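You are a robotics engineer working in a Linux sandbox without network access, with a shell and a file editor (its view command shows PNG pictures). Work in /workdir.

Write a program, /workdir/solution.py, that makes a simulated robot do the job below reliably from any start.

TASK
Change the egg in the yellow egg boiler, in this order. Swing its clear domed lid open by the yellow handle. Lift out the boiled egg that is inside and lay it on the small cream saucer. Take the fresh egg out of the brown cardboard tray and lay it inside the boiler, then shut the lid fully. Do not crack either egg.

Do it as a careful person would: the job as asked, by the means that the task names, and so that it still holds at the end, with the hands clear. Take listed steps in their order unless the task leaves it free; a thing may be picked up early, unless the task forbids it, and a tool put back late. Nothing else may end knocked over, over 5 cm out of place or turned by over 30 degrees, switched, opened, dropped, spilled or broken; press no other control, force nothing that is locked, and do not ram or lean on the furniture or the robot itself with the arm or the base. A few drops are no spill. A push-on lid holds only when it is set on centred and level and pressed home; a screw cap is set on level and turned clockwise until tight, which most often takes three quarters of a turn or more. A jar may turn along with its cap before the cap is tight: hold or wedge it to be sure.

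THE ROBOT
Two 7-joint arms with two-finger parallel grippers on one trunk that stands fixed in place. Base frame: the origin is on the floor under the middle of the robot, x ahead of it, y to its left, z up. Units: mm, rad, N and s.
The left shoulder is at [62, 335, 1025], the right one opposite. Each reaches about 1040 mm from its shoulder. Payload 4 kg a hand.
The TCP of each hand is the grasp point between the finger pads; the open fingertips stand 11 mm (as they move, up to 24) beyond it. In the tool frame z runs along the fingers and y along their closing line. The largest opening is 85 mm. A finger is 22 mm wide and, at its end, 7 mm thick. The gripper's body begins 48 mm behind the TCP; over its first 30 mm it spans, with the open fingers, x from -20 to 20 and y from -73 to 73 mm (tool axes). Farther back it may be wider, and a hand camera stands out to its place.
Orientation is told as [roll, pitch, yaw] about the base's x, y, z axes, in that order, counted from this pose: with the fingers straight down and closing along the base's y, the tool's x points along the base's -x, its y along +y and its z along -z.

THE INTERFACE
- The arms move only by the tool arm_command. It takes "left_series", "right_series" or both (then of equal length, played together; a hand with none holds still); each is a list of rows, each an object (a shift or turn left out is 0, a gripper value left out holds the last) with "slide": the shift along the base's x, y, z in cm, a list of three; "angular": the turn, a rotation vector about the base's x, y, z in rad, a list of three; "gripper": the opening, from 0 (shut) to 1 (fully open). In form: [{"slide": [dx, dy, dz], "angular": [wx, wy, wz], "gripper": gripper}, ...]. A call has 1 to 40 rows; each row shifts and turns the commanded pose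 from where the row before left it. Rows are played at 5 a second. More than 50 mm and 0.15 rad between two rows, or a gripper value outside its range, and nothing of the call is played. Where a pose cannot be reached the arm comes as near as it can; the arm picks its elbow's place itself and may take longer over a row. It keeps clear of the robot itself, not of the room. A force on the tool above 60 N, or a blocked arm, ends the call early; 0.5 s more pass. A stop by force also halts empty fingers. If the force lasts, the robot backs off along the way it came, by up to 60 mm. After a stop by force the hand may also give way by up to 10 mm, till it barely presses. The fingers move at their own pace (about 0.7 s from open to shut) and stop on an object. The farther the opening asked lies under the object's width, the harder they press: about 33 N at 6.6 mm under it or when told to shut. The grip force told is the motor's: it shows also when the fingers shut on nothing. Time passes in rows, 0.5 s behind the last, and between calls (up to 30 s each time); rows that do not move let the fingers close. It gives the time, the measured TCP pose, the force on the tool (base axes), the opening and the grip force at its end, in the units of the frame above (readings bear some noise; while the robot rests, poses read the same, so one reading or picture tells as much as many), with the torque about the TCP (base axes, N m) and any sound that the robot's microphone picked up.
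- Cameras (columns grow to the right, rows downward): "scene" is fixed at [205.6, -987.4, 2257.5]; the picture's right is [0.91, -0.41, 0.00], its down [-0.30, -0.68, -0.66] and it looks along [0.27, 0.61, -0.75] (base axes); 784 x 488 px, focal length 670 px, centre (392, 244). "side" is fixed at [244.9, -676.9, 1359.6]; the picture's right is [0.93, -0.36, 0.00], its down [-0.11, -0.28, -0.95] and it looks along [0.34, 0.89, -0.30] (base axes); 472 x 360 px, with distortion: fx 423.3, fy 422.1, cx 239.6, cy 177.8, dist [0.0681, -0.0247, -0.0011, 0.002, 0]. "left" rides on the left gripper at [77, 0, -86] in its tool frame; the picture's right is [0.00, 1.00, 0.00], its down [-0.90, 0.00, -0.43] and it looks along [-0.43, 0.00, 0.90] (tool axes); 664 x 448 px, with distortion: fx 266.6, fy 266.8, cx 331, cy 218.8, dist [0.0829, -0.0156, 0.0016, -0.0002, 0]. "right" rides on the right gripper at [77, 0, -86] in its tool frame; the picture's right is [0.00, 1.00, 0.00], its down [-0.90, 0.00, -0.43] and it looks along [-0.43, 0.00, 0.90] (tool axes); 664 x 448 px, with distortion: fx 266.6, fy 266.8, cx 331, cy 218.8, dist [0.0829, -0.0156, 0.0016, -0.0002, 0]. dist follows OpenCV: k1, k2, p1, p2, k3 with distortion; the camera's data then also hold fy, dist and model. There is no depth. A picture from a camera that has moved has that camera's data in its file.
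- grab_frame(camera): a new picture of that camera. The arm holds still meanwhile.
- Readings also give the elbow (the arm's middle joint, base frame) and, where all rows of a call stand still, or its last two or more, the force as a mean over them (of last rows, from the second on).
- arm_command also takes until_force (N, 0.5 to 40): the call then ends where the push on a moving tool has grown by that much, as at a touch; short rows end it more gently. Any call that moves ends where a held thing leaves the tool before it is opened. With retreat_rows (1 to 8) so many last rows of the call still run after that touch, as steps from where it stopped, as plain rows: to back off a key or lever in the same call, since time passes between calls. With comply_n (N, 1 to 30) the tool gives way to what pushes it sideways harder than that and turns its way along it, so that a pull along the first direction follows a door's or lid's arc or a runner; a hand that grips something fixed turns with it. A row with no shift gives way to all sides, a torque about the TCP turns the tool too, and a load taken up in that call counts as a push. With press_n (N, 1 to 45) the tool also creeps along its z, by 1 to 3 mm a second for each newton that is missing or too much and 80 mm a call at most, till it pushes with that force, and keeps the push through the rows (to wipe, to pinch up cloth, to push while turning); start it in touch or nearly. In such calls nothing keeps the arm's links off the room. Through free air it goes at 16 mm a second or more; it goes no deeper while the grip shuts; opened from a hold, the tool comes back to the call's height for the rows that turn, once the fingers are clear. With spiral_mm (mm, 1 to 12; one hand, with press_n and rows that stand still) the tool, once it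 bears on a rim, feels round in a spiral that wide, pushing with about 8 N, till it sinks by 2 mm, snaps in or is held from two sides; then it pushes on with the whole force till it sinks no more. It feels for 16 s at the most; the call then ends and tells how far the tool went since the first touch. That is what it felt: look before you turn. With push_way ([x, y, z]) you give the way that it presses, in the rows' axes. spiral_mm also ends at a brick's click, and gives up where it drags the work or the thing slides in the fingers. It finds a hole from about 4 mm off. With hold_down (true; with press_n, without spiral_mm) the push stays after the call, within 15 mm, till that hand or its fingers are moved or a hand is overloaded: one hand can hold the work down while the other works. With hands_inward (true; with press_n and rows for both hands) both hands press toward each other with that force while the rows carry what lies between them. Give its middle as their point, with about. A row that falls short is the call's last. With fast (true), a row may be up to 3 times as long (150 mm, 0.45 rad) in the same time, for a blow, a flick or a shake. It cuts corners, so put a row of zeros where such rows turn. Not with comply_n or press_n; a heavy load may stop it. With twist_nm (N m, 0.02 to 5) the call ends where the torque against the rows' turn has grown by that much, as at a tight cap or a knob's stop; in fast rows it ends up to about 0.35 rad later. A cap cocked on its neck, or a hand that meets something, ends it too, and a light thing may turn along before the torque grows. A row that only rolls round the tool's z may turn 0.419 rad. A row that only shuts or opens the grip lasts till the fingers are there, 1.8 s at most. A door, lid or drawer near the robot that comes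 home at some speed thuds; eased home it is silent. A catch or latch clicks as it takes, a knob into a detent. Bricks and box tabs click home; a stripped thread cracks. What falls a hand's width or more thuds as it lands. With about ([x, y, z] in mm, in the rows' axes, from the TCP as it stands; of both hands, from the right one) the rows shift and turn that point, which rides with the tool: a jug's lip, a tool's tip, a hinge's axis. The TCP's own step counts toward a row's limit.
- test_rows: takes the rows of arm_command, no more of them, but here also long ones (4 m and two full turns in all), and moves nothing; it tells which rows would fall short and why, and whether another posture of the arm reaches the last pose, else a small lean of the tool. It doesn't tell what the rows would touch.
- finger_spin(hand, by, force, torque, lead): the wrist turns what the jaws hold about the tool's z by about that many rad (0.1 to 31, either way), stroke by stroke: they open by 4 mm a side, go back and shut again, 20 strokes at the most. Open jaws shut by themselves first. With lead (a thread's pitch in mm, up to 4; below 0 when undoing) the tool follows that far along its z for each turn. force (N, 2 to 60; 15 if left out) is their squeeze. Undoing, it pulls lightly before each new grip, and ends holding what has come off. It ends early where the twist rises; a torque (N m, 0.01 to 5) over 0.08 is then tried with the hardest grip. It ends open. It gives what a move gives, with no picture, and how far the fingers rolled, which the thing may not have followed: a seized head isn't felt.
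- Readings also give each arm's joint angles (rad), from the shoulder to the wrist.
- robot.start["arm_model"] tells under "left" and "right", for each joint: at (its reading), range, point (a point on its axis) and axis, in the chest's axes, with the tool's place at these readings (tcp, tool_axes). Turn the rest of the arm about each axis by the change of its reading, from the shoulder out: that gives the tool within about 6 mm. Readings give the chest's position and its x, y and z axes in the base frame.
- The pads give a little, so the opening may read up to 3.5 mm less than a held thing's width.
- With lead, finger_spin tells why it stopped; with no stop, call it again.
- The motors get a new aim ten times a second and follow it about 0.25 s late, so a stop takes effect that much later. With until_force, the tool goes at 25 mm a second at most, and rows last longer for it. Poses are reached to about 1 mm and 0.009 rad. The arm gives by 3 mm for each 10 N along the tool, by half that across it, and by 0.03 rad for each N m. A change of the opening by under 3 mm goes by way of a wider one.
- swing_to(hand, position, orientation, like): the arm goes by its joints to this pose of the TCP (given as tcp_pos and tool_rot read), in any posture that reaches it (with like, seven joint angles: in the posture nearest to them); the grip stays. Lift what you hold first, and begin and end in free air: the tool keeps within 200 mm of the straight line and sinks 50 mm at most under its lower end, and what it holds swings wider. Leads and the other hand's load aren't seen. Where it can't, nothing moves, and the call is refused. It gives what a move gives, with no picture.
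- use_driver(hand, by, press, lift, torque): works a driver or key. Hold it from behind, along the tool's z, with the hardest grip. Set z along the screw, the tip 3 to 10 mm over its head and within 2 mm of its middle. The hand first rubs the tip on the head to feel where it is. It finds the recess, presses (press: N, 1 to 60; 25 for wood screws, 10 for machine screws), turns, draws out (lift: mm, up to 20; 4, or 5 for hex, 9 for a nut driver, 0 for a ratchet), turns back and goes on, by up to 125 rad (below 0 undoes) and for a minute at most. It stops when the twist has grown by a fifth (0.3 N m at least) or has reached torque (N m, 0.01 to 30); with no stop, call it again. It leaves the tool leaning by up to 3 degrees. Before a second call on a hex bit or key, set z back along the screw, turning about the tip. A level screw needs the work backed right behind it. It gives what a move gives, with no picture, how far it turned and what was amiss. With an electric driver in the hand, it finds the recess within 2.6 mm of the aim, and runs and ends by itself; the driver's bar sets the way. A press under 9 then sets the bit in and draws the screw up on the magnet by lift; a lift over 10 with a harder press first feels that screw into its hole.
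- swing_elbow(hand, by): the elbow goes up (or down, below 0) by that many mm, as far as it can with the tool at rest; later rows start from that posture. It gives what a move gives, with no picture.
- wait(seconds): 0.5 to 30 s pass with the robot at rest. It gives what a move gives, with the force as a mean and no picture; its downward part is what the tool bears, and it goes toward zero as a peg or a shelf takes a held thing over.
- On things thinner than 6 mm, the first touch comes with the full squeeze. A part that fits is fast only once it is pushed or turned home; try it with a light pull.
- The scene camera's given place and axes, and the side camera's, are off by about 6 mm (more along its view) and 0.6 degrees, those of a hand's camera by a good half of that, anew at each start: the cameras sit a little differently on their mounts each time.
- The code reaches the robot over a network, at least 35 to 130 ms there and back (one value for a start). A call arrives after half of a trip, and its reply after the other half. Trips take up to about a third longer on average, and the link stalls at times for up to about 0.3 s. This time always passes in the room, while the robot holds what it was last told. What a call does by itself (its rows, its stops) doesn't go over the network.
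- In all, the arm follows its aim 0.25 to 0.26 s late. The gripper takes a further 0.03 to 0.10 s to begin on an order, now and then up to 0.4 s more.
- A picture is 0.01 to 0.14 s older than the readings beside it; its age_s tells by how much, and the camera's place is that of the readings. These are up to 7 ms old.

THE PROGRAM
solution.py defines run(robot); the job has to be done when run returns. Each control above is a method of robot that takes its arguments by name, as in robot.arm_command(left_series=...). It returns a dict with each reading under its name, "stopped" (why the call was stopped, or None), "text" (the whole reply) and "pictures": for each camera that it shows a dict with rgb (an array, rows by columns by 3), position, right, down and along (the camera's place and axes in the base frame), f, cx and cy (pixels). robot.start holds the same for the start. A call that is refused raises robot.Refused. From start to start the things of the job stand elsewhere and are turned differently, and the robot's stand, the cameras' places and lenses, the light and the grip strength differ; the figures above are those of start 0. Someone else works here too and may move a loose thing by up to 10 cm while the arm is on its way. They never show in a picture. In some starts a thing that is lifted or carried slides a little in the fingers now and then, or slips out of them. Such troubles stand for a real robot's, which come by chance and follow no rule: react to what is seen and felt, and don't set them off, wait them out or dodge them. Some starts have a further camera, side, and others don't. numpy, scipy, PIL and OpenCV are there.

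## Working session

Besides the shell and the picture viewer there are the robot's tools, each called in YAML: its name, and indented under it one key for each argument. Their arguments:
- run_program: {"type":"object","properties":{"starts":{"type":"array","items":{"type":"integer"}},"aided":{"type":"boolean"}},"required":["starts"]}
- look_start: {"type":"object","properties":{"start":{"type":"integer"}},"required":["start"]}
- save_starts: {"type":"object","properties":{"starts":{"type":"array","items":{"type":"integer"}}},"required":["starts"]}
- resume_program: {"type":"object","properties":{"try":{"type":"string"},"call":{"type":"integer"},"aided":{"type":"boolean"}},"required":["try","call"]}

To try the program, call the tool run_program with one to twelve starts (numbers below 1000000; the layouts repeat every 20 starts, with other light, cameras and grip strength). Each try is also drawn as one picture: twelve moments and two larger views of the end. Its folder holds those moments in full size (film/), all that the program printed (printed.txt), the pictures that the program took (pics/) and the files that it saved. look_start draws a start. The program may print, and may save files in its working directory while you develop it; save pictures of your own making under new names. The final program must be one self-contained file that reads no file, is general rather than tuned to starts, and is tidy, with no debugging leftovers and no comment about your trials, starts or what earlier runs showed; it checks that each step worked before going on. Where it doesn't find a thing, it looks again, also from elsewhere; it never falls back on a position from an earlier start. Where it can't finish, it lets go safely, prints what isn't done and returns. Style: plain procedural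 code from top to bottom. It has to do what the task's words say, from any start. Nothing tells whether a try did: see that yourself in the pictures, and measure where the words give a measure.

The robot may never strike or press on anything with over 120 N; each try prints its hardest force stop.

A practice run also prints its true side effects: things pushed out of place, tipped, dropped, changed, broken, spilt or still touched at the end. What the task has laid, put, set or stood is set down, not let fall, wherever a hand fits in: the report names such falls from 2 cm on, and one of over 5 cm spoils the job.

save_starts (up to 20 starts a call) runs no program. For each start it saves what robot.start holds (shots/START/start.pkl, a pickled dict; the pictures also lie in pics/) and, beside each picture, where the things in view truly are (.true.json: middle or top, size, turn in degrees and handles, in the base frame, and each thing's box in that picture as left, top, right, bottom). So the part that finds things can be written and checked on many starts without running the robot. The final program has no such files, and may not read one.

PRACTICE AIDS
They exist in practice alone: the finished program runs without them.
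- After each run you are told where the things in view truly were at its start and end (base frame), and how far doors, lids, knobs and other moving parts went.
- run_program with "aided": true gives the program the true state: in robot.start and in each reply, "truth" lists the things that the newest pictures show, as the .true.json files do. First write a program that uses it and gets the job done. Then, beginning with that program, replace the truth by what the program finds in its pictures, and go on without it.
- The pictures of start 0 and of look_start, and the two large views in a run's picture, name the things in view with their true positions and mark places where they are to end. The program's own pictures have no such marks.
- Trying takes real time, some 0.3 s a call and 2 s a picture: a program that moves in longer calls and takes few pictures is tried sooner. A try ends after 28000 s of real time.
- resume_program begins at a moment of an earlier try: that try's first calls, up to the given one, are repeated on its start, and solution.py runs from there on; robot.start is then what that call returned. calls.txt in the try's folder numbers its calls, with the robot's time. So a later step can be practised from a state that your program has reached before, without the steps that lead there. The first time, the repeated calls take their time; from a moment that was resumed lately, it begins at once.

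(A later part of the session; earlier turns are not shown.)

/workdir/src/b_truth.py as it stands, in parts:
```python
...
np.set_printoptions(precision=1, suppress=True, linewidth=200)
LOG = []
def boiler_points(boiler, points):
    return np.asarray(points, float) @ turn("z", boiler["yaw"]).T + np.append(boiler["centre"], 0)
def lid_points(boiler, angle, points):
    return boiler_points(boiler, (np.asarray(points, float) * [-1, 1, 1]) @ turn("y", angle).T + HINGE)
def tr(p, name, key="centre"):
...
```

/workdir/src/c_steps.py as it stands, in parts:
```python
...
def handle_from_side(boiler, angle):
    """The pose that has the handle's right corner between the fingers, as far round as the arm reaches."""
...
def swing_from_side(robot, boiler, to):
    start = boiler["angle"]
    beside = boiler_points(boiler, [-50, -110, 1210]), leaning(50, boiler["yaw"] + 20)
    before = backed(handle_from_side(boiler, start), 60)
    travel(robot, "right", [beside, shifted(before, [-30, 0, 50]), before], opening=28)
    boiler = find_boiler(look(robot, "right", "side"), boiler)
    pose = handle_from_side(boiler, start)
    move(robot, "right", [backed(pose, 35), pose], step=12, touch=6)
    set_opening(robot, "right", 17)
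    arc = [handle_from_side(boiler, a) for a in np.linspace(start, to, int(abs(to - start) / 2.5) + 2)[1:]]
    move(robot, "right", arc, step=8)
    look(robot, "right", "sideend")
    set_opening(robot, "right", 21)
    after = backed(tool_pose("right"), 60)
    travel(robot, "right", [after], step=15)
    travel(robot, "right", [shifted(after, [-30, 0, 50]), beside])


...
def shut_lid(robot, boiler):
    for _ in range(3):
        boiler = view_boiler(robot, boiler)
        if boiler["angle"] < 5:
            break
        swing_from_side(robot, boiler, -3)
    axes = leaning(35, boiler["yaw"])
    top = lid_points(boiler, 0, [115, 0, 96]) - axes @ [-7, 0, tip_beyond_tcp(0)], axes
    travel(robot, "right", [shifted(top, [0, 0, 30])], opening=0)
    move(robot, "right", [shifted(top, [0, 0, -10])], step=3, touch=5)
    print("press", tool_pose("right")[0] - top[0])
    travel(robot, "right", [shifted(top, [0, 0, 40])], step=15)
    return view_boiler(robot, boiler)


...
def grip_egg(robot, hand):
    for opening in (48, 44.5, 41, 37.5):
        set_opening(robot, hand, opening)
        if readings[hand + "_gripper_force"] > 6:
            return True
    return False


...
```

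```bash
cd /workdir; cat > pr.py <<'EOF'
import sys,re
L=open(sys.argv[1]+'/printed.txt').read().split('\n')
a=int(sys.argv[2]) if len(sys.argv)>2 else 0;b=int(sys.argv[3]) if len(sys.argv)>3 else None
for i,l in list(enumerate(L))[a:b]:
    l=re.sub(r'\.0(?=[,\]\)])','',l);l=re.sub(r'\s+',' ',l);l=re.sub(r'stopped in row (\d+) \(\w+ hand\): the force on the tool changed[^\[]*',r'TOUCH\1 ',l)
    l=re.sub(r'err \[[^\]]*\]',lambda m:m.group(0) if max(abs(float(x)) for x in m.group(0)[5:-1].split())>2.5 else '',l)
    l=re.sub(r'F \[[^\]]*\]',lambda m:m.group(0) if max(abs(float(x)) for x in m.group(0)[3:-1].split(','))>1.5 else '',l)
    print(i,l[:230])
EOF
python3 pr.py runs/012_start4 0 82
```

```text
0 l t4 [ 334.9 171.9 1235.7]   w 85.2 0.1 q 0.5 0.0 0.0 1.2 -0.0 1.9 0.2 elb [ 80. 323. 1443.] 
1 l t6 [ 318.9 339.4 1228.5]   w 85.2 0.0 q 0.3 -0.2 0.2 1.5 0.1 1.7 -0.1 elb [ -34. 366. 1436.] 
2 r t10 [ 355.7 -122.1 1235.1]   w 85.3 0.0 q 0.7 0.2 0.2 1.1 -0.0 1.9 0.1 elb [ 112. -293. 1439.] 
3 r t12 [ 460.2 -30.1 1201.3]   w 85.3 0.0 q 1.2 0.1 0.2 1.5 0.6 1.2 -1.1 elb [ 83. -289. 1441.] 
4  LOOK survey [(22.7, [754, -10], 0)] [([715, -9, 984], 85, 21), ([389, -93, 924], -20, 96)] [[408, 222]] [([420, -130], 90)]
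5 r t13 [ 513.7 -10.6 1159.1]   w 85.3 0.1 q 1.1 0.2 0.3 1.5 0.5 1.0 -1.0 elb [ 112. -246. 1434.] 
6  LOOK boiler [(22.7, [754, -10], 0)] [([715, -9, 984], 85, 21), ([389, -93, 924], -20, 96)] [[408, 222]] [([420, -130], 90)]
7 r t14 [ 611.5 -9.3 1134. ]   w 85.3 0.2 q 1.4 0.4 0.7 1.7 1.0 0.5 -1.6 elb [ 101. -169. 1409.] 
8  LOOK front [(22.7, [754, -10], 0)] [([715, -9, 984], 85, 21), ([389, -93, 924], -20, 96)] [] [([420, -130], 90)]
9 r t18 [ 676.9 -10.4 1101.5]   w 85.3 0.0 q 1.2 0.5 0.7 1.6 1.0 0.4 -1.6 elb [ 144. -129. 1385.] 
10 r open 52.0  w 59.1 25.6 
11 r t22 [ 732.3 -10.4 1123.3]  F [-0.2, 0.7, -3.9] w 59.1 25.4 q 0.6 0.7 0.1 0.8 0.3 1.1 -0.6 elb [ 278. -179. 1351.] 
12 r open 75.0  w 75.2 0.0 
13 r t25 [ 694. -9.7 1170.9]   w 75.2 0.0 q 0.7 0.6 0.1 0.8 0.3 1.2 -0.7 elb [ 249. -188. 1370.] 
14 r t27 [ 514.2 -11. 1160.7]   w 85.2 0.1 q 1.0 0.2 0.1 1.5 0.6 1.0 -1.1 elb [ 117. -249. 1435.] 
15  LOOK boiler [(46.8, [754, -10], 0)] [([715, -9, 984], 84, 22), ([389, -93, 924], -20, 96)] [[408, 222]] [([420, -130], 90)]
16 r t30 [ 722.3 -97.7 1153.7]   w 28.2 0.0 q -0.4 0.8 -0.7 1.1 -0.7 1.0 0.8 elb [ 336. -447. 1321.] 
17  LOOK side [(46.8, [754, -10], 0)] [([715, -9, 984], 84, 22), ([389, -93, 924], -20, 96)] [] []
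18 r t34 [ 737.5 -45.4 1130.8]   w 28.2 0.1 q -0.3 0.9 -0.7 1.1 -0.7 0.9 0.7 elb [ 360. -422. 1306.] 
19 r open 17.0  w 16.8 1.1 
20 r t39 [ 840.3 -47.2 1099.4]   w 16.8 0.1 q -0.1 1.2 -0.5 0.4 -0.7 1.2 -0.1 elb [ 448. -360. 1192.] 
21  LOOK sideend [(90.4, [754, -10], 0)] [([715, -9, 984], 84, 22), ([389, -93, 924], -20, 96)] [[408, 222]] []
22 r open 21.0  w 20.7 0.0 
23 r t42 [ 824.3 -100.8 1122.5]   w 20.7 0.0 q -0.2 1.1 -0.5 0.5 -0.7 1.3 -0.1 elb [ 426. -399. 1221.] 
24 r t45 [ 610.4 -119.8 1211.2]   w 20.7 0.0 q 0.1 0.1 -0.3 1.6 0.1 0.6 -0.1 elb [ 102. -329. 1445.] 
25 r t47 [ 514.5 -9.6 1158.9]   w 85.3 0.0 q 1.0 0.2 0.1 1.5 0.6 1.0 -1.1 elb [ 118. -252. 1434.] 
26  LOOK boiler [(90.4, [754, -10], 0)] [([715, -9, 984], 84, 22), ([389, -93, 924], -20, 96)] [[408, 222]] [([420, -130], 90)]
27 r t50 [ 319.7 -340.5 1228.6]   w 85.3 0.1 q 0.8 -0.3 0.5 1.5 0.2 1.7 -0.2 elb [ -21. -414. 1428.] 
28 l t52 [ 400.3 190. 1130.8]   w 85.2 0.0 q 0.4 -0.1 -0.2 1.8 0.2 1.1 -0.6 elb [ 5. 359. 1442.] 
29  LOOK saucer_survey [(90.4, [754, -10], 0)] [([715, -9, 984], 84, 22), ([389, -93, 924], -20, 96)] [[408, 222]] [([420, -130], 90)]
30 l t54 [ 550.4 -9.7 1110.3]   w 85.2 0.0 q 0.7 0.3 -0.3 1.5 0.9 1.0 -1.4 elb [ 173. 244. 1421.] 
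31  LOOK potegg_far [(90.4, [754, -10], 0)] [([715, -9, 984], 84, 22), ([389, -93, 924], -20, 96)] [[408, 222]] [([420, -130], 90)]
32 l t56 [ 653.5 -8.9 1023.9]   w 62.3 0.1 q 0.8 0.6 -0.1 1.6 1.4 0.7 -1.9 elb [ 227. 181. 1379.] 
33  LOOK potegg_near [(90.4, [754, -10], 0)] [([715, -9, 984], 84, 22), ([389, -93, 924], -20, 96)] [] [([420, -130], 90)]
34 l t60 [703.3 -9. 990.4]   w 62.3 0.0 q 0.7 0.7 -0.0 1.6 1.5 0.6 -1.9 elb [ 265. 163. 1350.] 
35 l open 48.0  w 48.2 0.0 
36 l open 44.5  w 44.4 0.1 
37 l open 41.0  w 42.4 4.8 
38 l open 37.5  w 42.4 19.5 
39 l t66 [ 693.5 -9.5 1026.2]   w 42.4 19.5 q 0.7 0.6 -0.1 1.5 1.4 0.6 -1.8 elb [ 252. 174. 1368.] 
40  LOOK held [(90.4, [754, -10], 0)] [([705, -9, 1020], 84, 21), ([389, -93, 924], -20, 96)] [] [([420, -130], 90)]
41 l t72 [ 389.3 215.8 1010.5]   w 42.4 19.8 q -0.1 -0.1 -0.8 2.2 0.7 0.8 1.7 elb [ 31. 336. 1445.] 
42  LOOK saucer_high [(90.4, [754, -10], 0)] [([395, 217, 999], -69, 71), ([389, -93, 924], -20, 96)] [[408, 222]] [([420, -130], 90)]
43 l t73 [401.2 219.9 972.8]   w 42.4 19.6 q -0.1 0.1 -0.9 2.3 0.9 0.7 1.4 elb [ 82. 338. 1446.] 
44  LOOK saucer_low [(90.4, [754, -10], 0)] [([407, 221, 961], -70, 71), ([389, -93, 924], -20, 96)] [[408, 222]] [([420, -130], 90)]
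45 l t74 [400.5 219.7 953.2]   w 42.4 19.1 q -0.1 0.1 -0.9 2.3 1.1 0.7 1.2 elb [ 114. 343. 1442.] 
46 l t77 [400.9 219.6 939.7] err [ 0. -0.2 8.7]  w 42.4 19.2 q -0.1 0.2 -0.9 2.3 1.1 0.7 1.1 elb [ 132. 339. 1438.] TOUCH10 
47 l open 49.0  w 48.8 0.0 
48 l open 58.0  w 58.0 0.2 
49 l t81 [401.6 220.2 985. ]   w 58.0 0.1 q -0.2 0.0 -0.9 2.3 0.8 0.7 1.5 elb [ 65. 340. 1449.] 
50 l t82 [ 388.7 215.2 1049.8]   w 84.9 0.2 q -0.3 -0.0 -0.8 1.9 0.2 1.1 2.3 elb [ 46. 333. 1446.] 
51  LOOK saucer_done [(90.4, [754, -10], 0)] [([392, 221, 924], -87, 109), ([389, -93, 924], -20, 96)] [[408, 222]] [([420, -130], 90)]
52 l t85 [ 329. 250.6 1199.8]   w 84.9 0.1 q -0.4 -0.2 -0.5 1.5 -0.1 1.6 1.4 elb [ -28. 303. 1436.] 
53 l t88 [ 319.3 341.4 1229.7]   w 84.9 0.1 q -0.8 -0.3 -0.5 1.5 -0.2 1.7 0.3 elb [ -20. 255. 1434.] 
54 r t90 [ 400.8 -130.1 1130.6]   w 85.3 0.1 q 0.8 -0.1 0.1 1.7 0.3 1.2 -0.8 elb [ 52. -348. 1447.] 
55  LOOK tray_survey [(90.4, [754, -10], 0)] [([392, 221, 924], -87, 109), ([389, -93, 924], -20, 96)] [[408, 222]] [([420, -130], 90)]
56 r t93 [ 388.6 -93.2 1002. ]   w 59.8 0.0 q 0.7 0.3 0.1 1.7 -0.0 1.2 0.6 elb [ 148. -260. 1430.] 
57  LOOK tray_near [(90.4, [754, -10], 0)] [([392, 221, 924], -87, 109), ([389, -93, 924], -20, 96)] [[408, 222]] [([420, -130], 90)]
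58 r t94 [ 410.2 -100.7 977.8]   w 59.8 0.1 q 0.4 0.5 0.1 1.5 -0.3 1.5 0.9 elb [ 252. -243. 1393.] 
59 r t96 [399.4 -97.6 943.7]   w 59.8 0.0 q 0.5 0.5 0.1 1.6 -0.3 1.4 1.0 elb [ 257. -242. 1383.] 
60 r open 48.0  w 47.9 0.1 
61 r open 44.5  w 45.3 0.0 
62 r open 41.0  w 41.5 2.3 
63 r open 37.5  w 41.5 16.0 
64  LOOK pinch [(90.4, [754, -10], 0)] [([392, 221, 924], -87, 109), ([391, -93, 924], -17, 95)] [[408, 222]] [([420, -130], 90)]
65 r t103 [ 426.3 -129.5 944.1]   w 41.5 16.0 q 0.4 0.6 0.1 1.5 -0.3 1.4 1.0 elb [ 270. -245. 1379.] 
66 r open 56.0  w 56.5 0.0 
67 r t106 [ 438.4 -134.1 978.3]   w 56.5 0.0 q 0.4 0.6 0.1 1.4 -0.3 1.5 1.0 elb [ 269. -252. 1382.] 
68 r t107 [ 418.1 -126.9 1001.1]   w 60.4 0.0 q 0.6 0.3 0.1 1.7 -0.0 1.2 0.8 elb [ 162. -264. 1427.] 
69  LOOK tray_near [(90.4, [754, -10], 0)] [([392, 221, 924], -87, 109), ([417, -126, 924], -14, 94)] [[408, 222]] [([420, -130], 90)]
70 r t108 [ 415.9 -125.2 969.9]   w 60.4 0.1 q 0.6 0.3 0.1 1.7 -0.0 1.1 0.7 elb [ 172. -256. 1422.] 
71 r t110 [ 417.6 -126.5 935.7]   w 60.4 0.1 q 0.6 0.4 0.1 1.8 -0.1 1.0 0.8 elb [ 189. -251. 1419.] 
72 r open 48.0  w 48.2 0.0 
73 r open 44.5  w 44.2 0.1 
74 r open 41.0  w 42.8 5.5 
75 r open 37.5  w 42.8 23.4 
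76 r t117 [ 416.4 -126. 965.2]  F [-0.4, -0.2, -1.8] w 42.8 22.9 q 0.6 0.3 0.1 1.7 -0.0 1.1 0.8 elb [ 173. -259. 1423.] 
77 r t120 [ 638. -10.5 1037.8]   w 42.8 23.6 q 0.6 0.7 0.1 0.9 0.1 1.3 1.0 elb [ 282. -178. 1348.] 
78  LOOK pot_held [(90.4, [754, -10], 0)] [([392, 221, 924], -87, 109), ([640, -10, 1025], 3, 98)] [] [([420, -130], 90)]
79 r t121 [ 655.5 -9.8 1006.5]   w 42.8 22.9 q 0.6 0.7 0.1 0.9 0.1 1.2 1.0 elb [ 297. -169. 1335.] 
80 r t123 [656.8 -8.8 993.9] err [0.1 1.2 9.1]  w 42.8 23.5 q 0.6 0.8 0.1 0.9 0.1 1.2 1.0 elb [ 302. -170. 1331.] TOUCH9 
81 r open 49.0  w 49.0 0.0 
```

View /workdir/runs/012_start4/film.png

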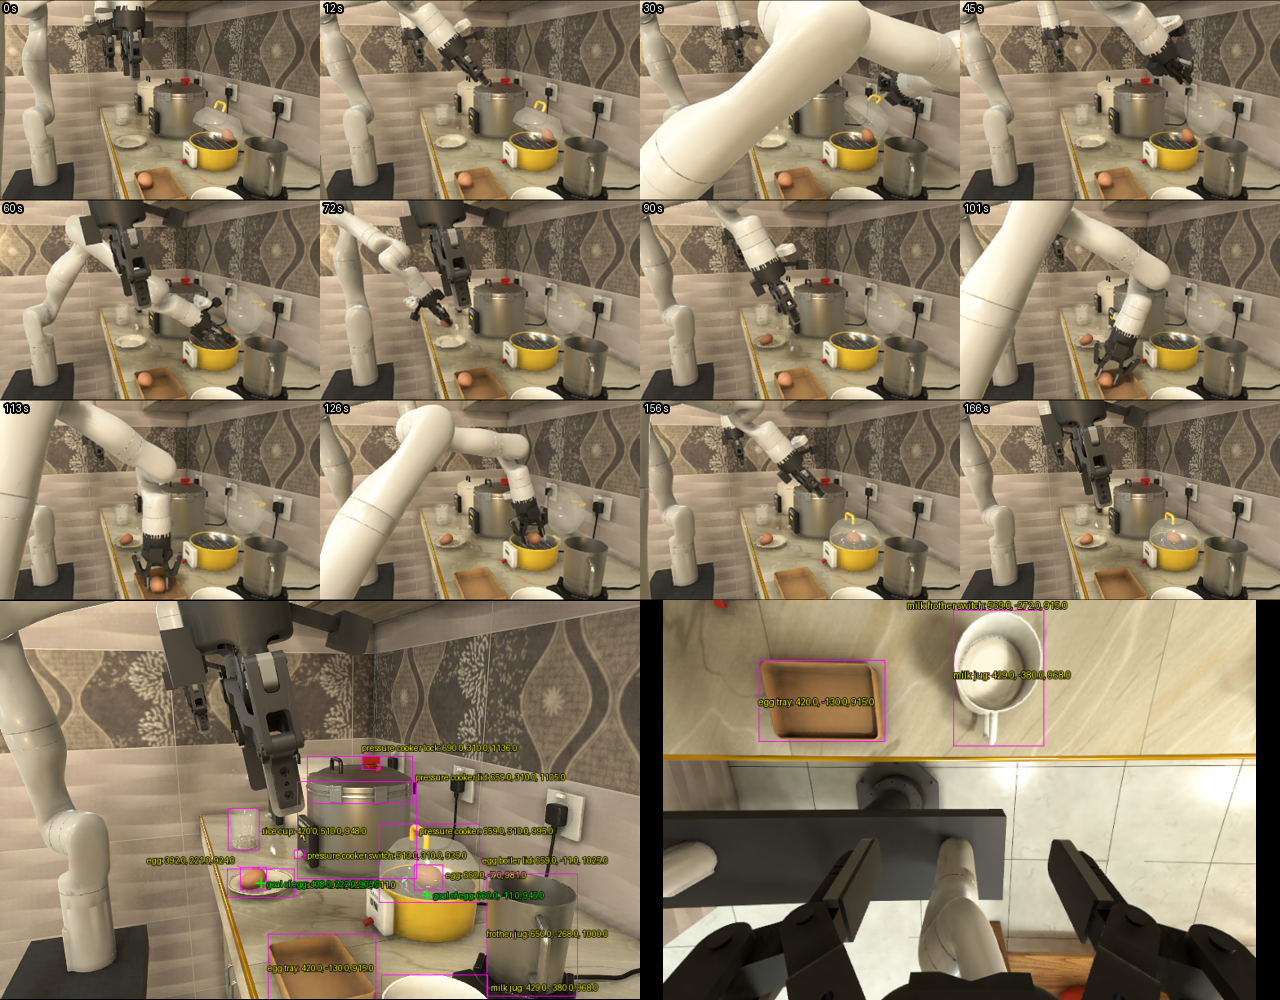

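```bash
cd /workdir; python3 - <<'EOF'
s=open('src/c_steps.py').read()
s=s.replace('''    arc = [handle_from_side(boiler, a) for a in np.linspace(start, to, int(abs(to - start) / 2.5) + 2)[1:]]
''','''    angles = np.linspace(start, max(to, 9), int(abs(to - start) / 2.5) + 2)[1:]
    arc = [handle_from_side(boiler, a) for a in np.append(angles, np.arange(8.5, to, -0.5))]
''')
s=s.replace('swing_from_side(robot, boiler, -3)','swing_from_side(robot, boiler, -2.5)')
s=s.replace('(48, 44.5, 41, 37.5)','(47, 43.5, 40, 36.5)').replace('"_gripper_force"] > 6','"_gripper_force"] > 5')
open('src/c_steps.py','w').write(s)
s=open('src/b_truth.py').read()
s=s.replace('LOG = []\n','''LOG = []
import builtins
def print(*a):
    with open("log.txt", "a") as f: builtins.print(*a, file=f)
''')
open('src/b_truth.py','w').write(s)
EOF
sed -i 's/printed.txt/log.txt/' pr.py
cat src/a_base.py src/b_truth.py src/c_steps.py > solution.py
```

```text
(no output)
```

run_program:
  starts: [0,2,11,13,8,18,7,16]
  aided: true

```text
start 0: the program ran to its end; ended at 176 s after 102 calls; force stops 0; side effects: none; picture: runs/013_start0/film.png
truly, at the start (base frame, mm): egg boiler lid middle [733.0, -10.0, 1058.0], turned to 22.7 degrees (shut 0.0, open 100.0); egg middle [765.0, -9.0, 984.0], turned 85.0 degrees; saucer top [462.0, 107.0, 905.0], turned -160.0 degrees; egg middle [439.0, -93.0, 924.0], turned -20.0 degrees; egg boiler top [710.0, -10.0, 945.0], turned -90.0 degrees; egg tray middle [470.0, -130.0, 915.0], turned 90.0 degrees; saucer middle [462.0, 107.0, 911.0], turned -160.0 degrees; milk jug middle [479.0, -380.0, 968.0], turned -180.0 degrees; pressure cooker switch middle [563.0, 310.0, 935.0], turned to -0.0 degrees (shut 0.0, open 40.0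); egg boiler switch middle [599.0, -10.0, 915.0], turned to -0.0 degrees (shut 0.0, open 40.0); pressure cooker lid middle [709.0, 310.0, 1105.0], turned to -0.0 degrees (shut 0.0, open 98.0); pressure cooker lock middle [740.0, 310.0, 1136.0], turned to 0.0 degrees (shut 0.0, open 90.0); milk frother switch middle [619.0, -272.0, 915.0], turned to -0.0 degrees (shut 0.0, open 40.0); frother jug middle [700.0, -268.0, 1000.0], turned -120.0 degrees
truly, at the end (base frame, mm): egg boiler lid middle [712.0, -8.0, 1025.0], turned to -0.0 degrees (shut 0.0, open 100.0); egg middle [453.0, 111.0, 924.0], turned -103.0 degrees; saucer top [462.0, 107.0, 905.0], turned -160.0 degrees; egg middle [712.0, -3.0, 981.0], turned -7.0 degrees; egg boiler top [713.0, -8.0, 945.0], turned -87.0 degrees; milk jug middle [479.0, -380.0, 968.0], turned -180.0 degrees; rice cup middle [470.0, 510.0, 948.0], turned 90.0 degrees; pressure cooker switch middle [563.0, 310.0, 935.0], turned to -0.0 degrees (shut 0.0, open 40.0); pressure cooker lid middle [709.0, 310.0, 1105.0], turned to -0.0 degrees (shut 0.0, open 98.0); egg tray middle [470.0, -130.0, 915.0], turned 90.0 degrees; saucer middle [462.0, 107.0, 911.0], turned -160.0 degrees; pressure cooker lock middle [740.0, 310.0, 1136.0], turned to 0.0 degrees (shut 0.0, open 90.0); milk frother switch middle [619.0, -272.0, 915.0], turned to -0.0 degrees (shut 0.0, open 40.0)
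truly, parts that move: egg boiler lid turns from 0 (shut) to 100 (open) degrees: 22.7 at the start, -0 to 89.1 on the way, -0 at the end; pressure cooker switch turns from 0 (shut) to 40 (open) degrees: -0 at the start, -0 to -0 on the way, -0 at the end; egg boiler switch turns from 0 (shut) to 40 (open) degrees: -0 at the start, -0 to -0 on the way, -0 at the end; pressure cooker lid turns from 0 (shut) to 98 (open) degrees: -0 at the start, -0 to -0 on the way, -0 at the end; pressure cooker lock turns from 0 (shut) to 90 (open) degrees: 0 at the start, 0 to 0 on the way, 0 at the end; milk frother switch turns from 0 (shut) to 40 (open) degrees: -0 at the start, -0 to -0 on the way, -0 at the end; egg boiler socket switch turns from 0 (shut) to 40 (open) degrees: 40 at the start, 40 to 40 on the way, 40 at the end; milk frother socket switch turns from 0 (shut) to 40 (open) degrees: 40 at the start, 40 to 40 on the way, 40 at the end

start 2: the program ran to its end; ended at 176 s after 103 calls; force stops 0; side effects: none; picture: runs/013_start2/film.png
truly, at the start (base frame, mm): egg boiler lid middle [683.0, 40.0, 1058.0], turned to 22.7 degrees (shut 0.0, open 100.0); egg middle [715.0, 41.0, 984.0], turned 85.0 degrees; saucer top [425.0, 308.0, 905.0], turned -97.0 degrees; egg middle [389.0, -43.0, 924.0], turned -20.0 degrees; egg boiler top [660.0, 40.0, 945.0], turned -90.0 degrees; egg tray middle [420.0, -80.0, 915.0], turned 90.0 degrees; saucer middle [425.0, 308.0, 911.0], turned -97.0 degrees; milk jug middle [429.0, -330.0, 968.0], turned -180.0 degrees; egg boiler switch middle [549.0, 40.0, 915.0], turned to -0.0 degrees (shut 0.0, open 40.0); pressure cooker switch middle [513.0, 360.0, 935.0], turned to -0.0 degrees (shut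 0.0, open 40.0); frother jug middle [650.0, -218.0, 1000.0], turned -120.0 degrees; pressure cooker lid middle [659.0, 360.0, 1105.0], turned to -0.0 degrees (shut 0.0, open 98.0); milk frother switch middle [569.0, -222.0, 915.0], turned to -0.0 degrees (shut 0.0, open 40.0); pressure cooker lock middle [690.0, 360.0, 1136.0], turned to 0.0 degrees (shut 0.0, open 90.0); egg boiler middle [659.0, 40.0, 938.0], turned -90.0 degrees; milk frother middle [651.0, -200.0, 924.0], turned -90.0 degrees
truly, at the end (base frame, mm): egg boiler lid middle [662.0, 39.0, 1025.0], turned to -0.0 degrees (shut 0.0, open 100.0); egg middle [411.0, 301.0, 924.0], turned -58.0 degrees; saucer top [425.0, 308.0, 905.0], turned -97.0 degrees; egg middle [662.0, 42.0, 981.0], turned -10.0 degrees; milk jug middle [429.0, -330.0, 968.0], turned -180.0 degrees; saucer middle [425.0, 308.0, 911.0], turned -97.0 degrees; pressure cooker switch middle [513.0, 360.0, 935.0], turned to -0.0 degrees (shut 0.0, open 40.0); pressure cooker lid middle [659.0, 360.0, 1105.0], turned to -0.0 degrees (shut 0.0, open 98.0); rice cup middle [420.0, 560.0, 948.0], turned 90.0 degrees; pressure cooker lock middle [690.0, 360.0, 1136.0], turned to 0.0 degrees (shut 0.0, open 90.0); milk frother switch middle [569.0, -222.0, 915.0], turned to -0.0 degrees (shut 0.0, open 40.0); pressure cooker middle [659.0, 360.0, 995.0], turned -90.0 degrees; egg tray middle [419.0, -80.0, 915.0], turned 90.0 degrees; frother jug middle [650.0, -218.0, 1000.0], turned -120.0 degrees
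truly, parts that move: egg boiler lid turns from 0 (shut) to 100 (open) degrees: 22.7 at the start, -0 to 90.3 on the way, -0 at the end; egg boiler switch turns from 0 (shut) to 40 (open) degrees: -0 at the start, -0 to -0 on the way, -0 at the end; pressure cooker switch turns from 0 (shut) to 40 (open) degrees: -0 at the start, -0 to -0 on the way, -0 at the end; pressure cooker lid turns from 0 (shut) to 98 (open) degrees: -0 at the start, -0 to -0 on the way, -0 at the end; milk frother switch turns from 0 (shut) to 40 (open) degrees: -0 at the start, -0 to -0 on the way, -0 at the end; pressure cooker lock turns from 0 (shut) to 90 (open) degrees: 0 at the start, 0 to 0 on the way, 0 at the end; egg boiler socket switch turns from 0 (shut) to 40 (open) degrees: 40 at the start, 40 to 40 on the way, 40 at the end; milk frother socket switch turns from 0 (shut) to 40 (open) degrees: 40 at the start, 40 to 40 on the way, 40 at the end

start 11: the program ran to its end; ended at 176 s after 102 calls; force stops 0; side effects: none; picture: runs/013_start11/film.png
truly, at the start (base frame, mm): egg boiler lid middle [633.0, -10.0, 1058.0], turned to 22.7 degrees (shut 0.0, open 100.0); egg middle [665.0, -8.0, 984.0], turned 85.0 degrees; saucer top [356.0, 132.0, 905.0], turned 121.0 degrees; egg middle [339.0, -92.0, 924.0], turned -20.0 degrees; egg boiler top [610.0, -10.0, 945.0], turned -90.0 degrees; saucer middle [356.0, 132.0, 911.0], turned 121.0 degrees; egg tray middle [370.0, -130.0, 915.0], turned 90.0 degrees; pressure cooker lid middle [609.0, 310.0, 1105.0], turned to -0.0 degrees (shut 0.0, open 98.0); pressure cooker lock middle [640.0, 310.0, 1136.0], turned to 0.0 degrees (shut 0.0, open 90.0); pressure cooker switch middle [463.0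, 310.0, 935.0], turned to -0.0 degrees (shut 0.0, open 40.0); egg boiler switch middle [499.0, -10.0, 915.0], turned to -0.0 degrees (shut 0.0, open 40.0); frother jug middle [600.0, -268.0, 1000.0], turned -120.0 degrees; milk jug middle [379.0, -380.0, 968.0], turned -180.0 degrees; milk frother switch middle [519.0, -272.0, 915.0], turned to -0.0 degrees (shut 0.0, open 40.0); pressure cooker middle [609.0, 310.0, 995.0], turned -90.0 degrees; egg boiler middle [609.0, -10.0, 938.0], turned -90.0 degrees
truly, at the end (base frame, mm): egg boiler lid middle [609.0, -10.0, 1025.0], turned to -0.0 degrees (shut 0.0, open 100.0); egg middle [339.0, 134.0, 924.0], turned -97.0 degrees; saucer top [356.0, 132.0, 905.0], turned 121.0 degrees; egg middle [609.0, -8.0, 981.0], turned -5.0 degrees; egg boiler top [610.0, -10.0, 945.0], turned -90.0 degrees; milk jug middle [379.0, -380.0, 968.0], turned -180.0 degrees; pressure cooker lid middle [609.0, 310.0, 1105.0], turned to -0.0 degrees (shut 0.0, open 98.0); pressure cooker switch middle [463.0, 310.0, 935.0], turned to -0.0 degrees (shut 0.0, open 40.0); pressure cooker lock middle [640.0, 310.0, 1136.0], turned to 0.0 degrees (shut 0.0, open 90.0); rice cup middle [370.0, 510.0, 948.0], turned 90.0 degrees; milk frother switch middle [519.0, -272.0, 915.0], turned to -0.0 degrees (shut 0.0, open 40.0); frother jug middle [600.0, -268.0, 1000.0], turned -120.0 degrees; saucer middle [356.0, 132.0, 911.0], turned 121.0 degrees; egg tray middle [370.0, -130.0, 915.0], turned 90.0 degrees; pressure cooker middle [609.0, 310.0, 995.0], turned -90.0 degrees; coffee grinder switch middle [589.0, -556.0, 1045.0], turned to -0.0 degrees (shut 0.0, open 40.0)
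truly, parts that move: egg boiler lid turns from 0 (shut) to 100 (open) degrees: 22.7 at the start, -0 to 90.2 on the way, -0 at the end; pressure cooker lid turns from 0 (shut) to 98 (open) degrees: -0 at the start, -0 to -0 on the way, -0 at the end; pressure cooker lock turns from 0 (shut) to 90 (open) degrees: 0 at the start, 0 to 0 on the way, 0 at the end; pressure cooker switch turns from 0 (shut) to 40 (open) degrees: -0 at the start, -0 to -0 on the way, -0 at the end; egg boiler switch turns from 0 (shut) to 40 (open) degrees: -0 at the start, -0 to -0 on the way, -0 at the end; milk frother switch turns from 0 (shut) to 40 (open) degrees: -0 at the start, -0 to -0 on the way, -0 at the end; egg boiler socket switch turns from 0 (shut) to 40 (open) degrees: 40 at the start, 40 to 40 on the way, 40 at the end; milk frother socket switch turns from 0 (shut) to 40 (open) degrees: 40 at the start, 40 to 40 on the way, 40 at the end

start 13: the program ran to its end; ended at 174 s after 103 calls; force stops 0; side effects: none; picture: runs/013_start13/film.png
truly, at the start (base frame, mm): egg boiler lid middle [683.0, -60.0, 1058.0], turned to 22.7 degrees (shut 0.0, open 100.0); egg middle [715.0, -59.0, 984.0], turned 85.0 degrees; saucer top [425.0, 212.0, 905.0], turned 81.0 degrees; egg middle [389.0, -143.0, 924.0], turned -20.0 degrees; egg boiler top [660.0, -60.0, 945.0], turned -90.0 degrees; egg tray middle [420.0, -180.0, 915.0], turned 90.0 degrees; saucer middle [425.0, 212.0, 911.0], turned 81.0 degrees; pressure cooker lid middle [659.0, 260.0, 1105.0], turned to -0.0 degrees (shut 0.0, open 98.0); pressure cooker switch middle [513.0, 260.0, 935.0], turned to -0.0 degrees (shut 0.0, open 40.0); pressure cooker lock middle [690.0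, 260.0, 1136.0], turned to 0.0 degrees (shut 0.0, open 90.0); egg boiler switch middle [549.0, -60.0, 915.0], turned to -0.0 degrees (shut 0.0, open 40.0); milk jug middle [429.0, -430.0, 968.0], turned -180.0 degrees; pressure cooker middle [659.0, 260.0, 995.0], turned -90.0 degrees; frother jug middle [650.0, -318.0, 1000.0], turned -120.0 degrees; rice cup middle [420.0, 460.0, 948.0], turned 90.0 degrees; milk frother switch middle [569.0, -322.0, 915.0], turned to -0.0 degrees (shut 0.0, open 40.0)
truly, at the end (base frame, mm): egg boiler lid middle [659.0, -60.0, 1025.0], turned to -0.0 degrees (shut 0.0, open 100.0); egg middle [409.0, 212.0, 924.0], turned -87.0 degrees; saucer top [425.0, 212.0, 905.0], turned 81.0 degrees; egg middle [658.0, -58.0, 981.0], turned -6.0 degrees; egg boiler top [660.0, -60.0, 945.0], turned -90.0 degrees; milk jug middle [429.0, -430.0, 968.0], turned -180.0 degrees; rice cup middle [420.0, 460.0, 948.0], turned 90.0 degrees; saucer middle [425.0, 212.0, 911.0], turned 81.0 degrees; pressure cooker switch middle [513.0, 260.0, 935.0], turned to -0.0 degrees (shut 0.0, open 40.0); pressure cooker lid middle [659.0, 260.0, 1105.0], turned to -0.0 degrees (shut 0.0, open 98.0); egg tray middle [419.0, -180.0, 915.0], turned 90.0 degrees; pressure cooker lock middle [690.0, 260.0, 1136.0], turned to 0.0 degrees (shut 0.0, open 90.0); milk frother switch middle [569.0, -322.0, 915.0], turned to -0.0 degrees (shut 0.0, open 40.0); frother jug middle [650.0, -318.0, 1000.0], turned -120.0 degrees; pressure cooker middle [659.0, 260.0, 995.0], turned -90.0 degrees
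truly, parts that move: egg boiler lid turns from 0 (shut) to 100 (open) degrees: 22.7 at the start, -0 to 90 on the way, -0 at the end; pressure cooker lid turns from 0 (shut) to 98 (open) degrees: -0 at the start, -0 to -0 on the way, -0 at the end; pressure cooker switch turns from 0 (shut) to 40 (open) degrees: -0 at the start, -0 to -0 on the way, -0 at the end; pressure cooker lock turns from 0 (shut) to 90 (open) degrees: 0 at the start, 0 to 0 on the way, 0 at the end; egg boiler switch turns from 0 (shut) to 40 (open) degrees: -0 at the start, -0 to -0 on the way, -0 at the end; milk frother switch turns from 0 (shut) to 40 (open) degrees: -0 at the start, -0 to -0 on the way, -0 at the end; egg boiler socket switch turns from 0 (shut) to 40 (open) degrees: 40 at the start, 40 to 40 on the way, 40 at the end; milk frother socket switch turns from 0 (shut) to 40 (open) degrees: 40 at the start, 40 to 40 on the way, 40 at the end

start 8: the program ran to its end; ended at 174 s after 102 calls; force stops 0; side effects: none; picture: runs/013_start8/film.png
truly, at the start (base frame, mm): egg boiler lid middle [733.0, -10.0, 1058.0], turned to 22.7 degrees (shut 0.0, open 100.0); egg middle [765.0, -8.0, 984.0], turned 85.0 degrees; saucer top [494.0, 67.0, 905.0], turned -157.0 degrees; egg middle [439.0, -92.0, 924.0], turned -20.0 degrees; egg boiler top [710.0, -10.0, 945.0], turned -90.0 degrees; egg tray middle [470.0, -130.0, 915.0], turned 90.0 degrees; saucer middle [494.0, 67.0, 911.0], turned -157.0 degrees; milk jug middle [479.0, -380.0, 968.0], turned -180.0 degrees; pressure cooker switch middle [563.0, 310.0, 935.0], turned to -0.0 degrees (shut 0.0, open 40.0); pressure cooker lid middle [709.0, 310.0, 1105.0], turned to -0.0 degrees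 (shut 0.0, open 98.0); egg boiler switch middle [599.0, -10.0, 915.0], turned to -0.0 degrees (shut 0.0, open 40.0); pressure cooker lock middle [740.0, 310.0, 1136.0], turned to 0.0 degrees (shut 0.0, open 90.0); milk frother switch middle [619.0, -272.0, 915.0], turned to -0.0 degrees (shut 0.0, open 40.0); frother jug middle [700.0, -268.0, 1000.0], turned -120.0 degrees
truly, at the end (base frame, mm): egg boiler lid middle [709.0, 0.0, 1025.0], turned to -0.0 degrees (shut 0.0, open 100.0); egg middle [482.0, 75.0, 924.0], turned -97.0 degrees; saucer top [494.0, 67.0, 905.0], turned -157.0 degrees; egg middle [709.0, 4.0, 981.0], turned -3.0 degrees; egg boiler top [710.0, 0.0, 945.0], turned -84.0 degrees; milk jug middle [479.0, -380.0, 968.0], turned -180.0 degrees; rice cup middle [470.0, 510.0, 948.0], turned 90.0 degrees; pressure cooker switch middle [563.0, 310.0, 935.0], turned to -0.0 degrees (shut 0.0, open 40.0); pressure cooker lid middle [709.0, 310.0, 1105.0], turned to -0.0 degrees (shut 0.0, open 98.0); egg tray middle [470.0, -130.0, 915.0], turned 90.0 degrees; pressure cooker lock middle [740.0, 310.0, 1136.0], turned to 0.0 degrees (shut 0.0, open 90.0); milk frother switch middle [619.0, -272.0, 915.0], turned to -0.0 degrees (shut 0.0, open 40.0)
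truly, parts that move: egg boiler lid turns from 0 (shut) to 100 (open) degrees: 22.7 at the start, -0 to 88.7 on the way, -0 at the end; pressure cooker switch turns from 0 (shut) to 40 (open) degrees: -0 at the start, -0 to -0 on the way, -0 at the end; pressure cooker lid turns from 0 (shut) to 98 (open) degrees: -0 at the start, -0 to -0 on the way, -0 at the end; egg boiler switch turns from 0 (shut) to 40 (open) degrees: -0 at the start, -0 to -0 on the way, -0 at the end; pressure cooker lock turns from 0 (shut) to 90 (open) degrees: 0 at the start, 0 to 0 on the way, 0 at the end; milk frother switch turns from 0 (shut) to 40 (open) degrees: -0 at the start, -0 to -0 on the way, -0 at the end; egg boiler socket switch turns from 0 (shut) to 40 (open) degrees: 40 at the start, 40 to 40 on the way, 40 at the end; milk frother socket switch turns from 0 (shut) to 40 (open) degrees: 40 at the start, 40 to 40 on the way, 40 at the end

start 18: the program ran to its end; ended at 169 s after 102 calls; force stops 0; side effects: none; picture: runs/013_start18/film.png
truly, at the start (base frame, mm): egg boiler lid middle [683.0, -10.0, 1058.0], turned to 22.7 degrees (shut 0.0, open 100.0); egg middle [715.0, -9.0, 984.0], turned 85.0 degrees; saucer top [404.0, 277.0, 905.0], turned -43.0 degrees; egg middle [389.0, -93.0, 924.0], turned -20.0 degrees; egg boiler top [660.0, -10.0, 945.0], turned -90.0 degrees; egg tray middle [420.0, -130.0, 915.0], turned 90.0 degrees; saucer middle [404.0, 277.0, 911.0], turned -43.0 degrees; milk jug middle [429.0, -380.0, 968.0], turned -180.0 degrees; pressure cooker lid middle [659.0, 310.0, 1105.0], turned to -0.0 degrees (shut 0.0, open 98.0); pressure cooker switch middle [513.0, 310.0, 935.0], turned to -0.0 degrees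 (shut 0.0, open 40.0); pressure cooker lock middle [690.0, 310.0, 1136.0], turned to 0.0 degrees (shut 0.0, open 90.0); egg boiler switch middle [549.0, -10.0, 915.0], turned to -0.0 degrees (shut 0.0, open 40.0); frother jug middle [650.0, -268.0, 1000.0], turned -120.0 degrees; milk frother switch middle [569.0, -272.0, 915.0], turned to -0.0 degrees (shut 0.0, open 40.0); pressure cooker middle [659.0, 310.0, 995.0], turned -90.0 degrees; milk frother middle [651.0, -250.0, 924.0], turned -90.0 degrees
truly, at the end (base frame, mm): egg boiler lid middle [660.0, -9.0, 1025.0], turned to -0.0 degrees (shut 0.0, open 100.0); egg middle [389.0, 274.0, 924.0], turned -80.0 degrees; saucer top [404.0, 277.0, 905.0], turned -43.0 degrees; egg middle [661.0, -7.0, 981.0], turned -8.0 degrees; milk jug middle [429.0, -380.0, 968.0], turned -180.0 degrees; saucer middle [404.0, 277.0, 911.0], turned -43.0 degrees; rice cup middle [420.0, 510.0, 948.0], turned 90.0 degrees; pressure cooker switch middle [513.0, 310.0, 935.0], turned to -0.0 degrees (shut 0.0, open 40.0); pressure cooker lid middle [659.0, 310.0, 1105.0], turned to -0.0 degrees (shut 0.0, open 98.0); pressure cooker lock middle [690.0, 310.0, 1136.0], turned to 0.0 degrees (shut 0.0, open 90.0); egg tray middle [420.0, -130.0, 915.0], turned 90.0 degrees; milk frother switch middle [569.0, -272.0, 915.0], turned to -0.0 degrees (shut 0.0, open 40.0); frother jug middle [650.0, -268.0, 1000.0], turned -120.0 degrees; pressure cooker middle [659.0, 310.0, 995.0], turned -90.0 degrees; coffee grinder switch middle [639.0, -556.0, 1045.0], turned to -0.0 degrees (shut 0.0, open 40.0)
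truly, parts that move: egg boiler lid turns from 0 (shut) to 100 (open) degrees: 22.7 at the start, -0 to 90.4 on the way, -0 at the end; pressure cooker lid turns from 0 (shut) to 98 (open) degrees: -0 at the start, -0 to -0 on the way, -0 at the end; pressure cooker switch turns from 0 (shut) to 40 (open) degrees: -0 at the start, -0 to -0 on the way, -0 at the end; pressure cooker lock turns from 0 (shut) to 90 (open) degrees: 0 at the start, 0 to 0 on the way, 0 at the end; egg boiler switch turns from 0 (shut) to 40 (open) degrees: -0 at the start, -0 to -0 on the way, -0 at the end; milk frother switch turns from 0 (shut) to 40 (open) degrees: -0 at the start, -0 to -0 on the way, -0 at the end; egg boiler socket switch turns from 0 (shut) to 40 (open) degrees: 40 at the start, 40 to 40 on the way, 40 at the end; milk frother socket switch turns from 0 (shut) to 40 (open) degrees: 40 at the start, 40 to 40 on the way, 40 at the end

start 7: the program ran to its end; ended at 175 s after 103 calls; force stops 0; side effects: none; picture: runs/013_start7/film.png
truly, at the start (base frame, mm): egg boiler lid middle [683.0, 40.0, 1058.0], turned to 22.7 degrees (shut 0.0, open 100.0); egg middle [715.0, 42.0, 984.0], turned 85.0 degrees; saucer top [431.0, 108.0, 905.0], turned -167.0 degrees; egg middle [389.0, -42.0, 924.0], turned -20.0 degrees; egg boiler top [660.0, 40.0, 945.0], turned -90.0 degrees; egg tray middle [420.0, -80.0, 915.0], turned 90.0 degrees; saucer middle [431.0, 108.0, 911.0], turned -167.0 degrees; milk jug middle [429.0, -330.0, 968.0], turned -180.0 degrees; egg boiler switch middle [549.0, 40.0, 915.0], turned to -0.0 degrees (shut 0.0, open 40.0); frother jug middle [650.0, -218.0, 1000.0], turned -120.0 degrees; milk frother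 switch middle [569.0, -222.0, 915.0], turned to -0.0 degrees (shut 0.0, open 40.0); pressure cooker lid middle [659.0, 360.0, 1105.0], turned to -0.0 degrees (shut 0.0, open 98.0); pressure cooker switch middle [513.0, 360.0, 935.0], turned to -0.0 degrees (shut 0.0, open 40.0); pressure cooker lock middle [690.0, 360.0, 1136.0], turned to 0.0 degrees (shut 0.0, open 90.0); milk frother middle [651.0, -200.0, 924.0], turned -90.0 degrees; egg boiler middle [659.0, 40.0, 938.0], turned -90.0 degrees
truly, at the end (base frame, mm): egg boiler lid middle [660.0, 41.0, 1025.0], turned to -0.0 degrees (shut 0.0, open 100.0); egg middle [419.0, 115.0, 924.0], turned -89.0 degrees; saucer top [431.0, 108.0, 905.0], turned -167.0 degrees; egg middle [661.0, 42.0, 981.0], turned -8.0 degrees; egg boiler top [661.0, 41.0, 945.0], turned -89.0 degrees; milk jug middle [429.0, -330.0, 968.0], turned -180.0 degrees; pressure cooker switch middle [513.0, 360.0, 935.0], turned to -0.0 degrees (shut 0.0, open 40.0); pressure cooker lid middle [659.0, 360.0, 1105.0], turned to -0.0 degrees (shut 0.0, open 98.0); rice cup middle [420.0, 560.0, 948.0], turned 90.0 degrees; pressure cooker lock middle [690.0, 360.0, 1136.0], turned to 0.0 degrees (shut 0.0, open 90.0); coffee grinder switch middle [639.0, -506.0, 1045.0], turned to -0.0 degrees (shut 0.0, open 40.0); saucer middle [431.0, 108.0, 911.0], turned -167.0 degrees; milk frother switch middle [569.0, -222.0, 915.0], turned to -0.0 degrees (shut 0.0, open 40.0); pressure cooker middle [659.0, 360.0, 995.0], turned -90.0 degrees; egg tray middle [420.0, -80.0, 915.0], turned 90.0 degrees; frother jug middle [650.0, -218.0, 1000.0], turned -120.0 degrees
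truly, parts that move: egg boiler lid turns from 0 (shut) to 100 (open) degrees: 22.7 at the start, -0 to 90.2 on the way, -0 at the end; egg boiler switch turns from 0 (shut) to 40 (open) degrees: -0 at the start, -0 to -0 on the way, -0 at the end; milk frother switch turns from 0 (shut) to 40 (open) degrees: -0 at the start, -0 to -0 on the way, -0 at the end; pressure cooker lid turns from 0 (shut) to 98 (open) degrees: -0 at the start, -0 to -0 on the way, -0 at the end; pressure cooker switch turns from 0 (shut) to 40 (open) degrees: -0 at the start, -0 to -0 on the way, -0 at the end; pressure cooker lock turns from 0 (shut) to 90 (open) degrees: 0 at the start, 0 to 0 on the way, 0 at the end; egg boiler socket switch turns from 0 (shut) to 40 (open) degrees: 40 at the start, 40 to 40 on the way, 40 at the end; milk frother socket switch turns from 0 (shut) to 40 (open) degrees: 40 at the start, 40 to 40 on the way, 40 at the end

start 16: the program ran to its end; ended at 199 s after 114 calls; force stops 0; side effects: none; picture: runs/013_start16/film.png
truly, at the start (base frame, mm): egg boiler lid middle [733.0, -10.0, 1058.0], turned to 22.7 degrees (shut 0.0, open 100.0); egg middle [765.0, -9.0, 984.0], turned 85.0 degrees; saucer top [459.0, 264.0, 905.0], turned 95.0 degrees; egg middle [439.0, -93.0, 924.0], turned -20.0 degrees; egg boiler top [710.0, -10.0, 945.0], turned -90.0 degrees; saucer middle [459.0, 264.0, 911.0], turned 95.0 degrees; egg tray middle [470.0, -130.0, 915.0], turned 90.0 degrees; pressure cooker switch middle [563.0, 310.0, 935.0], turned to -0.0 degrees (shut 0.0, open 40.0); milk jug middle [479.0, -380.0, 968.0], turned -180.0 degrees; pressure cooker lid middle [709.0, 310.0, 1105.0], turned to -0.0 degrees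 (shut 0.0, open 98.0); egg boiler switch middle [599.0, -10.0, 915.0], turned to -0.0 degrees (shut 0.0, open 40.0); pressure cooker lock middle [740.0, 310.0, 1136.0], turned to 0.0 degrees (shut 0.0, open 90.0)
truly, at the end (base frame, mm): egg boiler lid middle [710.0, 27.0, 1025.0], turned to -0.0 degrees (shut 0.0, open 100.0); egg middle [446.0, 268.0, 924.0], turned -76.0 degrees; saucer top [459.0, 264.0, 905.0], turned 95.0 degrees; egg middle [709.0, 31.0, 981.0], turned 4.0 degrees; egg boiler top [711.0, 28.0, 945.0], turned -75.0 degrees; milk jug middle [479.0, -380.0, 968.0], turned -180.0 degrees; saucer middle [459.0, 264.0, 911.0], turned 95.0 degrees; rice cup middle [470.0, 510.0, 948.0], turned 90.0 degrees; pressure cooker switch middle [563.0, 310.0, 935.0], turned to -0.0 degrees (shut 0.0, open 40.0); pressure cooker lid middle [709.0, 310.0, 1105.0], turned to -0.0 degrees (shut 0.0, open 98.0); egg tray middle [470.0, -130.0, 915.0], turned 90.0 degrees; pressure cooker lock middle [740.0, 310.0, 1136.0], turned to 0.0 degrees (shut 0.0, open 90.0); milk frother switch middle [619.0, -272.0, 915.0], turned to -0.0 degrees (shut 0.0, open 40.0)
truly, parts that move: egg boiler lid turns from 0 (shut) to 100 (open) degrees: 22.7 at the start, -0 to 94.8 on the way, -0 at the end; pressure cooker switch turns from 0 (shut) to 40 (open) degrees: -0 at the start, -0 to -0 on the way, -0 at the end; pressure cooker lid turns from 0 (shut) to 98 (open) degrees: -0 at the start, -0 to -0 on the way, -0 at the end; egg boiler switch turns from 0 (shut) to 40 (open) degrees: -0 at the start, -0 to -0 on the way, -0 at the end; pressure cooker lock turns from 0 (shut) to 90 (open) degrees: 0 at the start, 0 to 0 on the way, 0 at the end; milk frother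 switch turns from 0 (shut) to 40 (open) degrees: -0 at the start, -0 to -0 on the way, -0 at the end; egg boiler socket switch turns from 0 (shut) to 40 (open) degrees: 40 at the start, 40 to 40 on the way, 40 at the end; milk frother socket switch turns from 0 (shut) to 40 (open) degrees: 40 at the start, 40 to 40 on the way, 40 at the end
```

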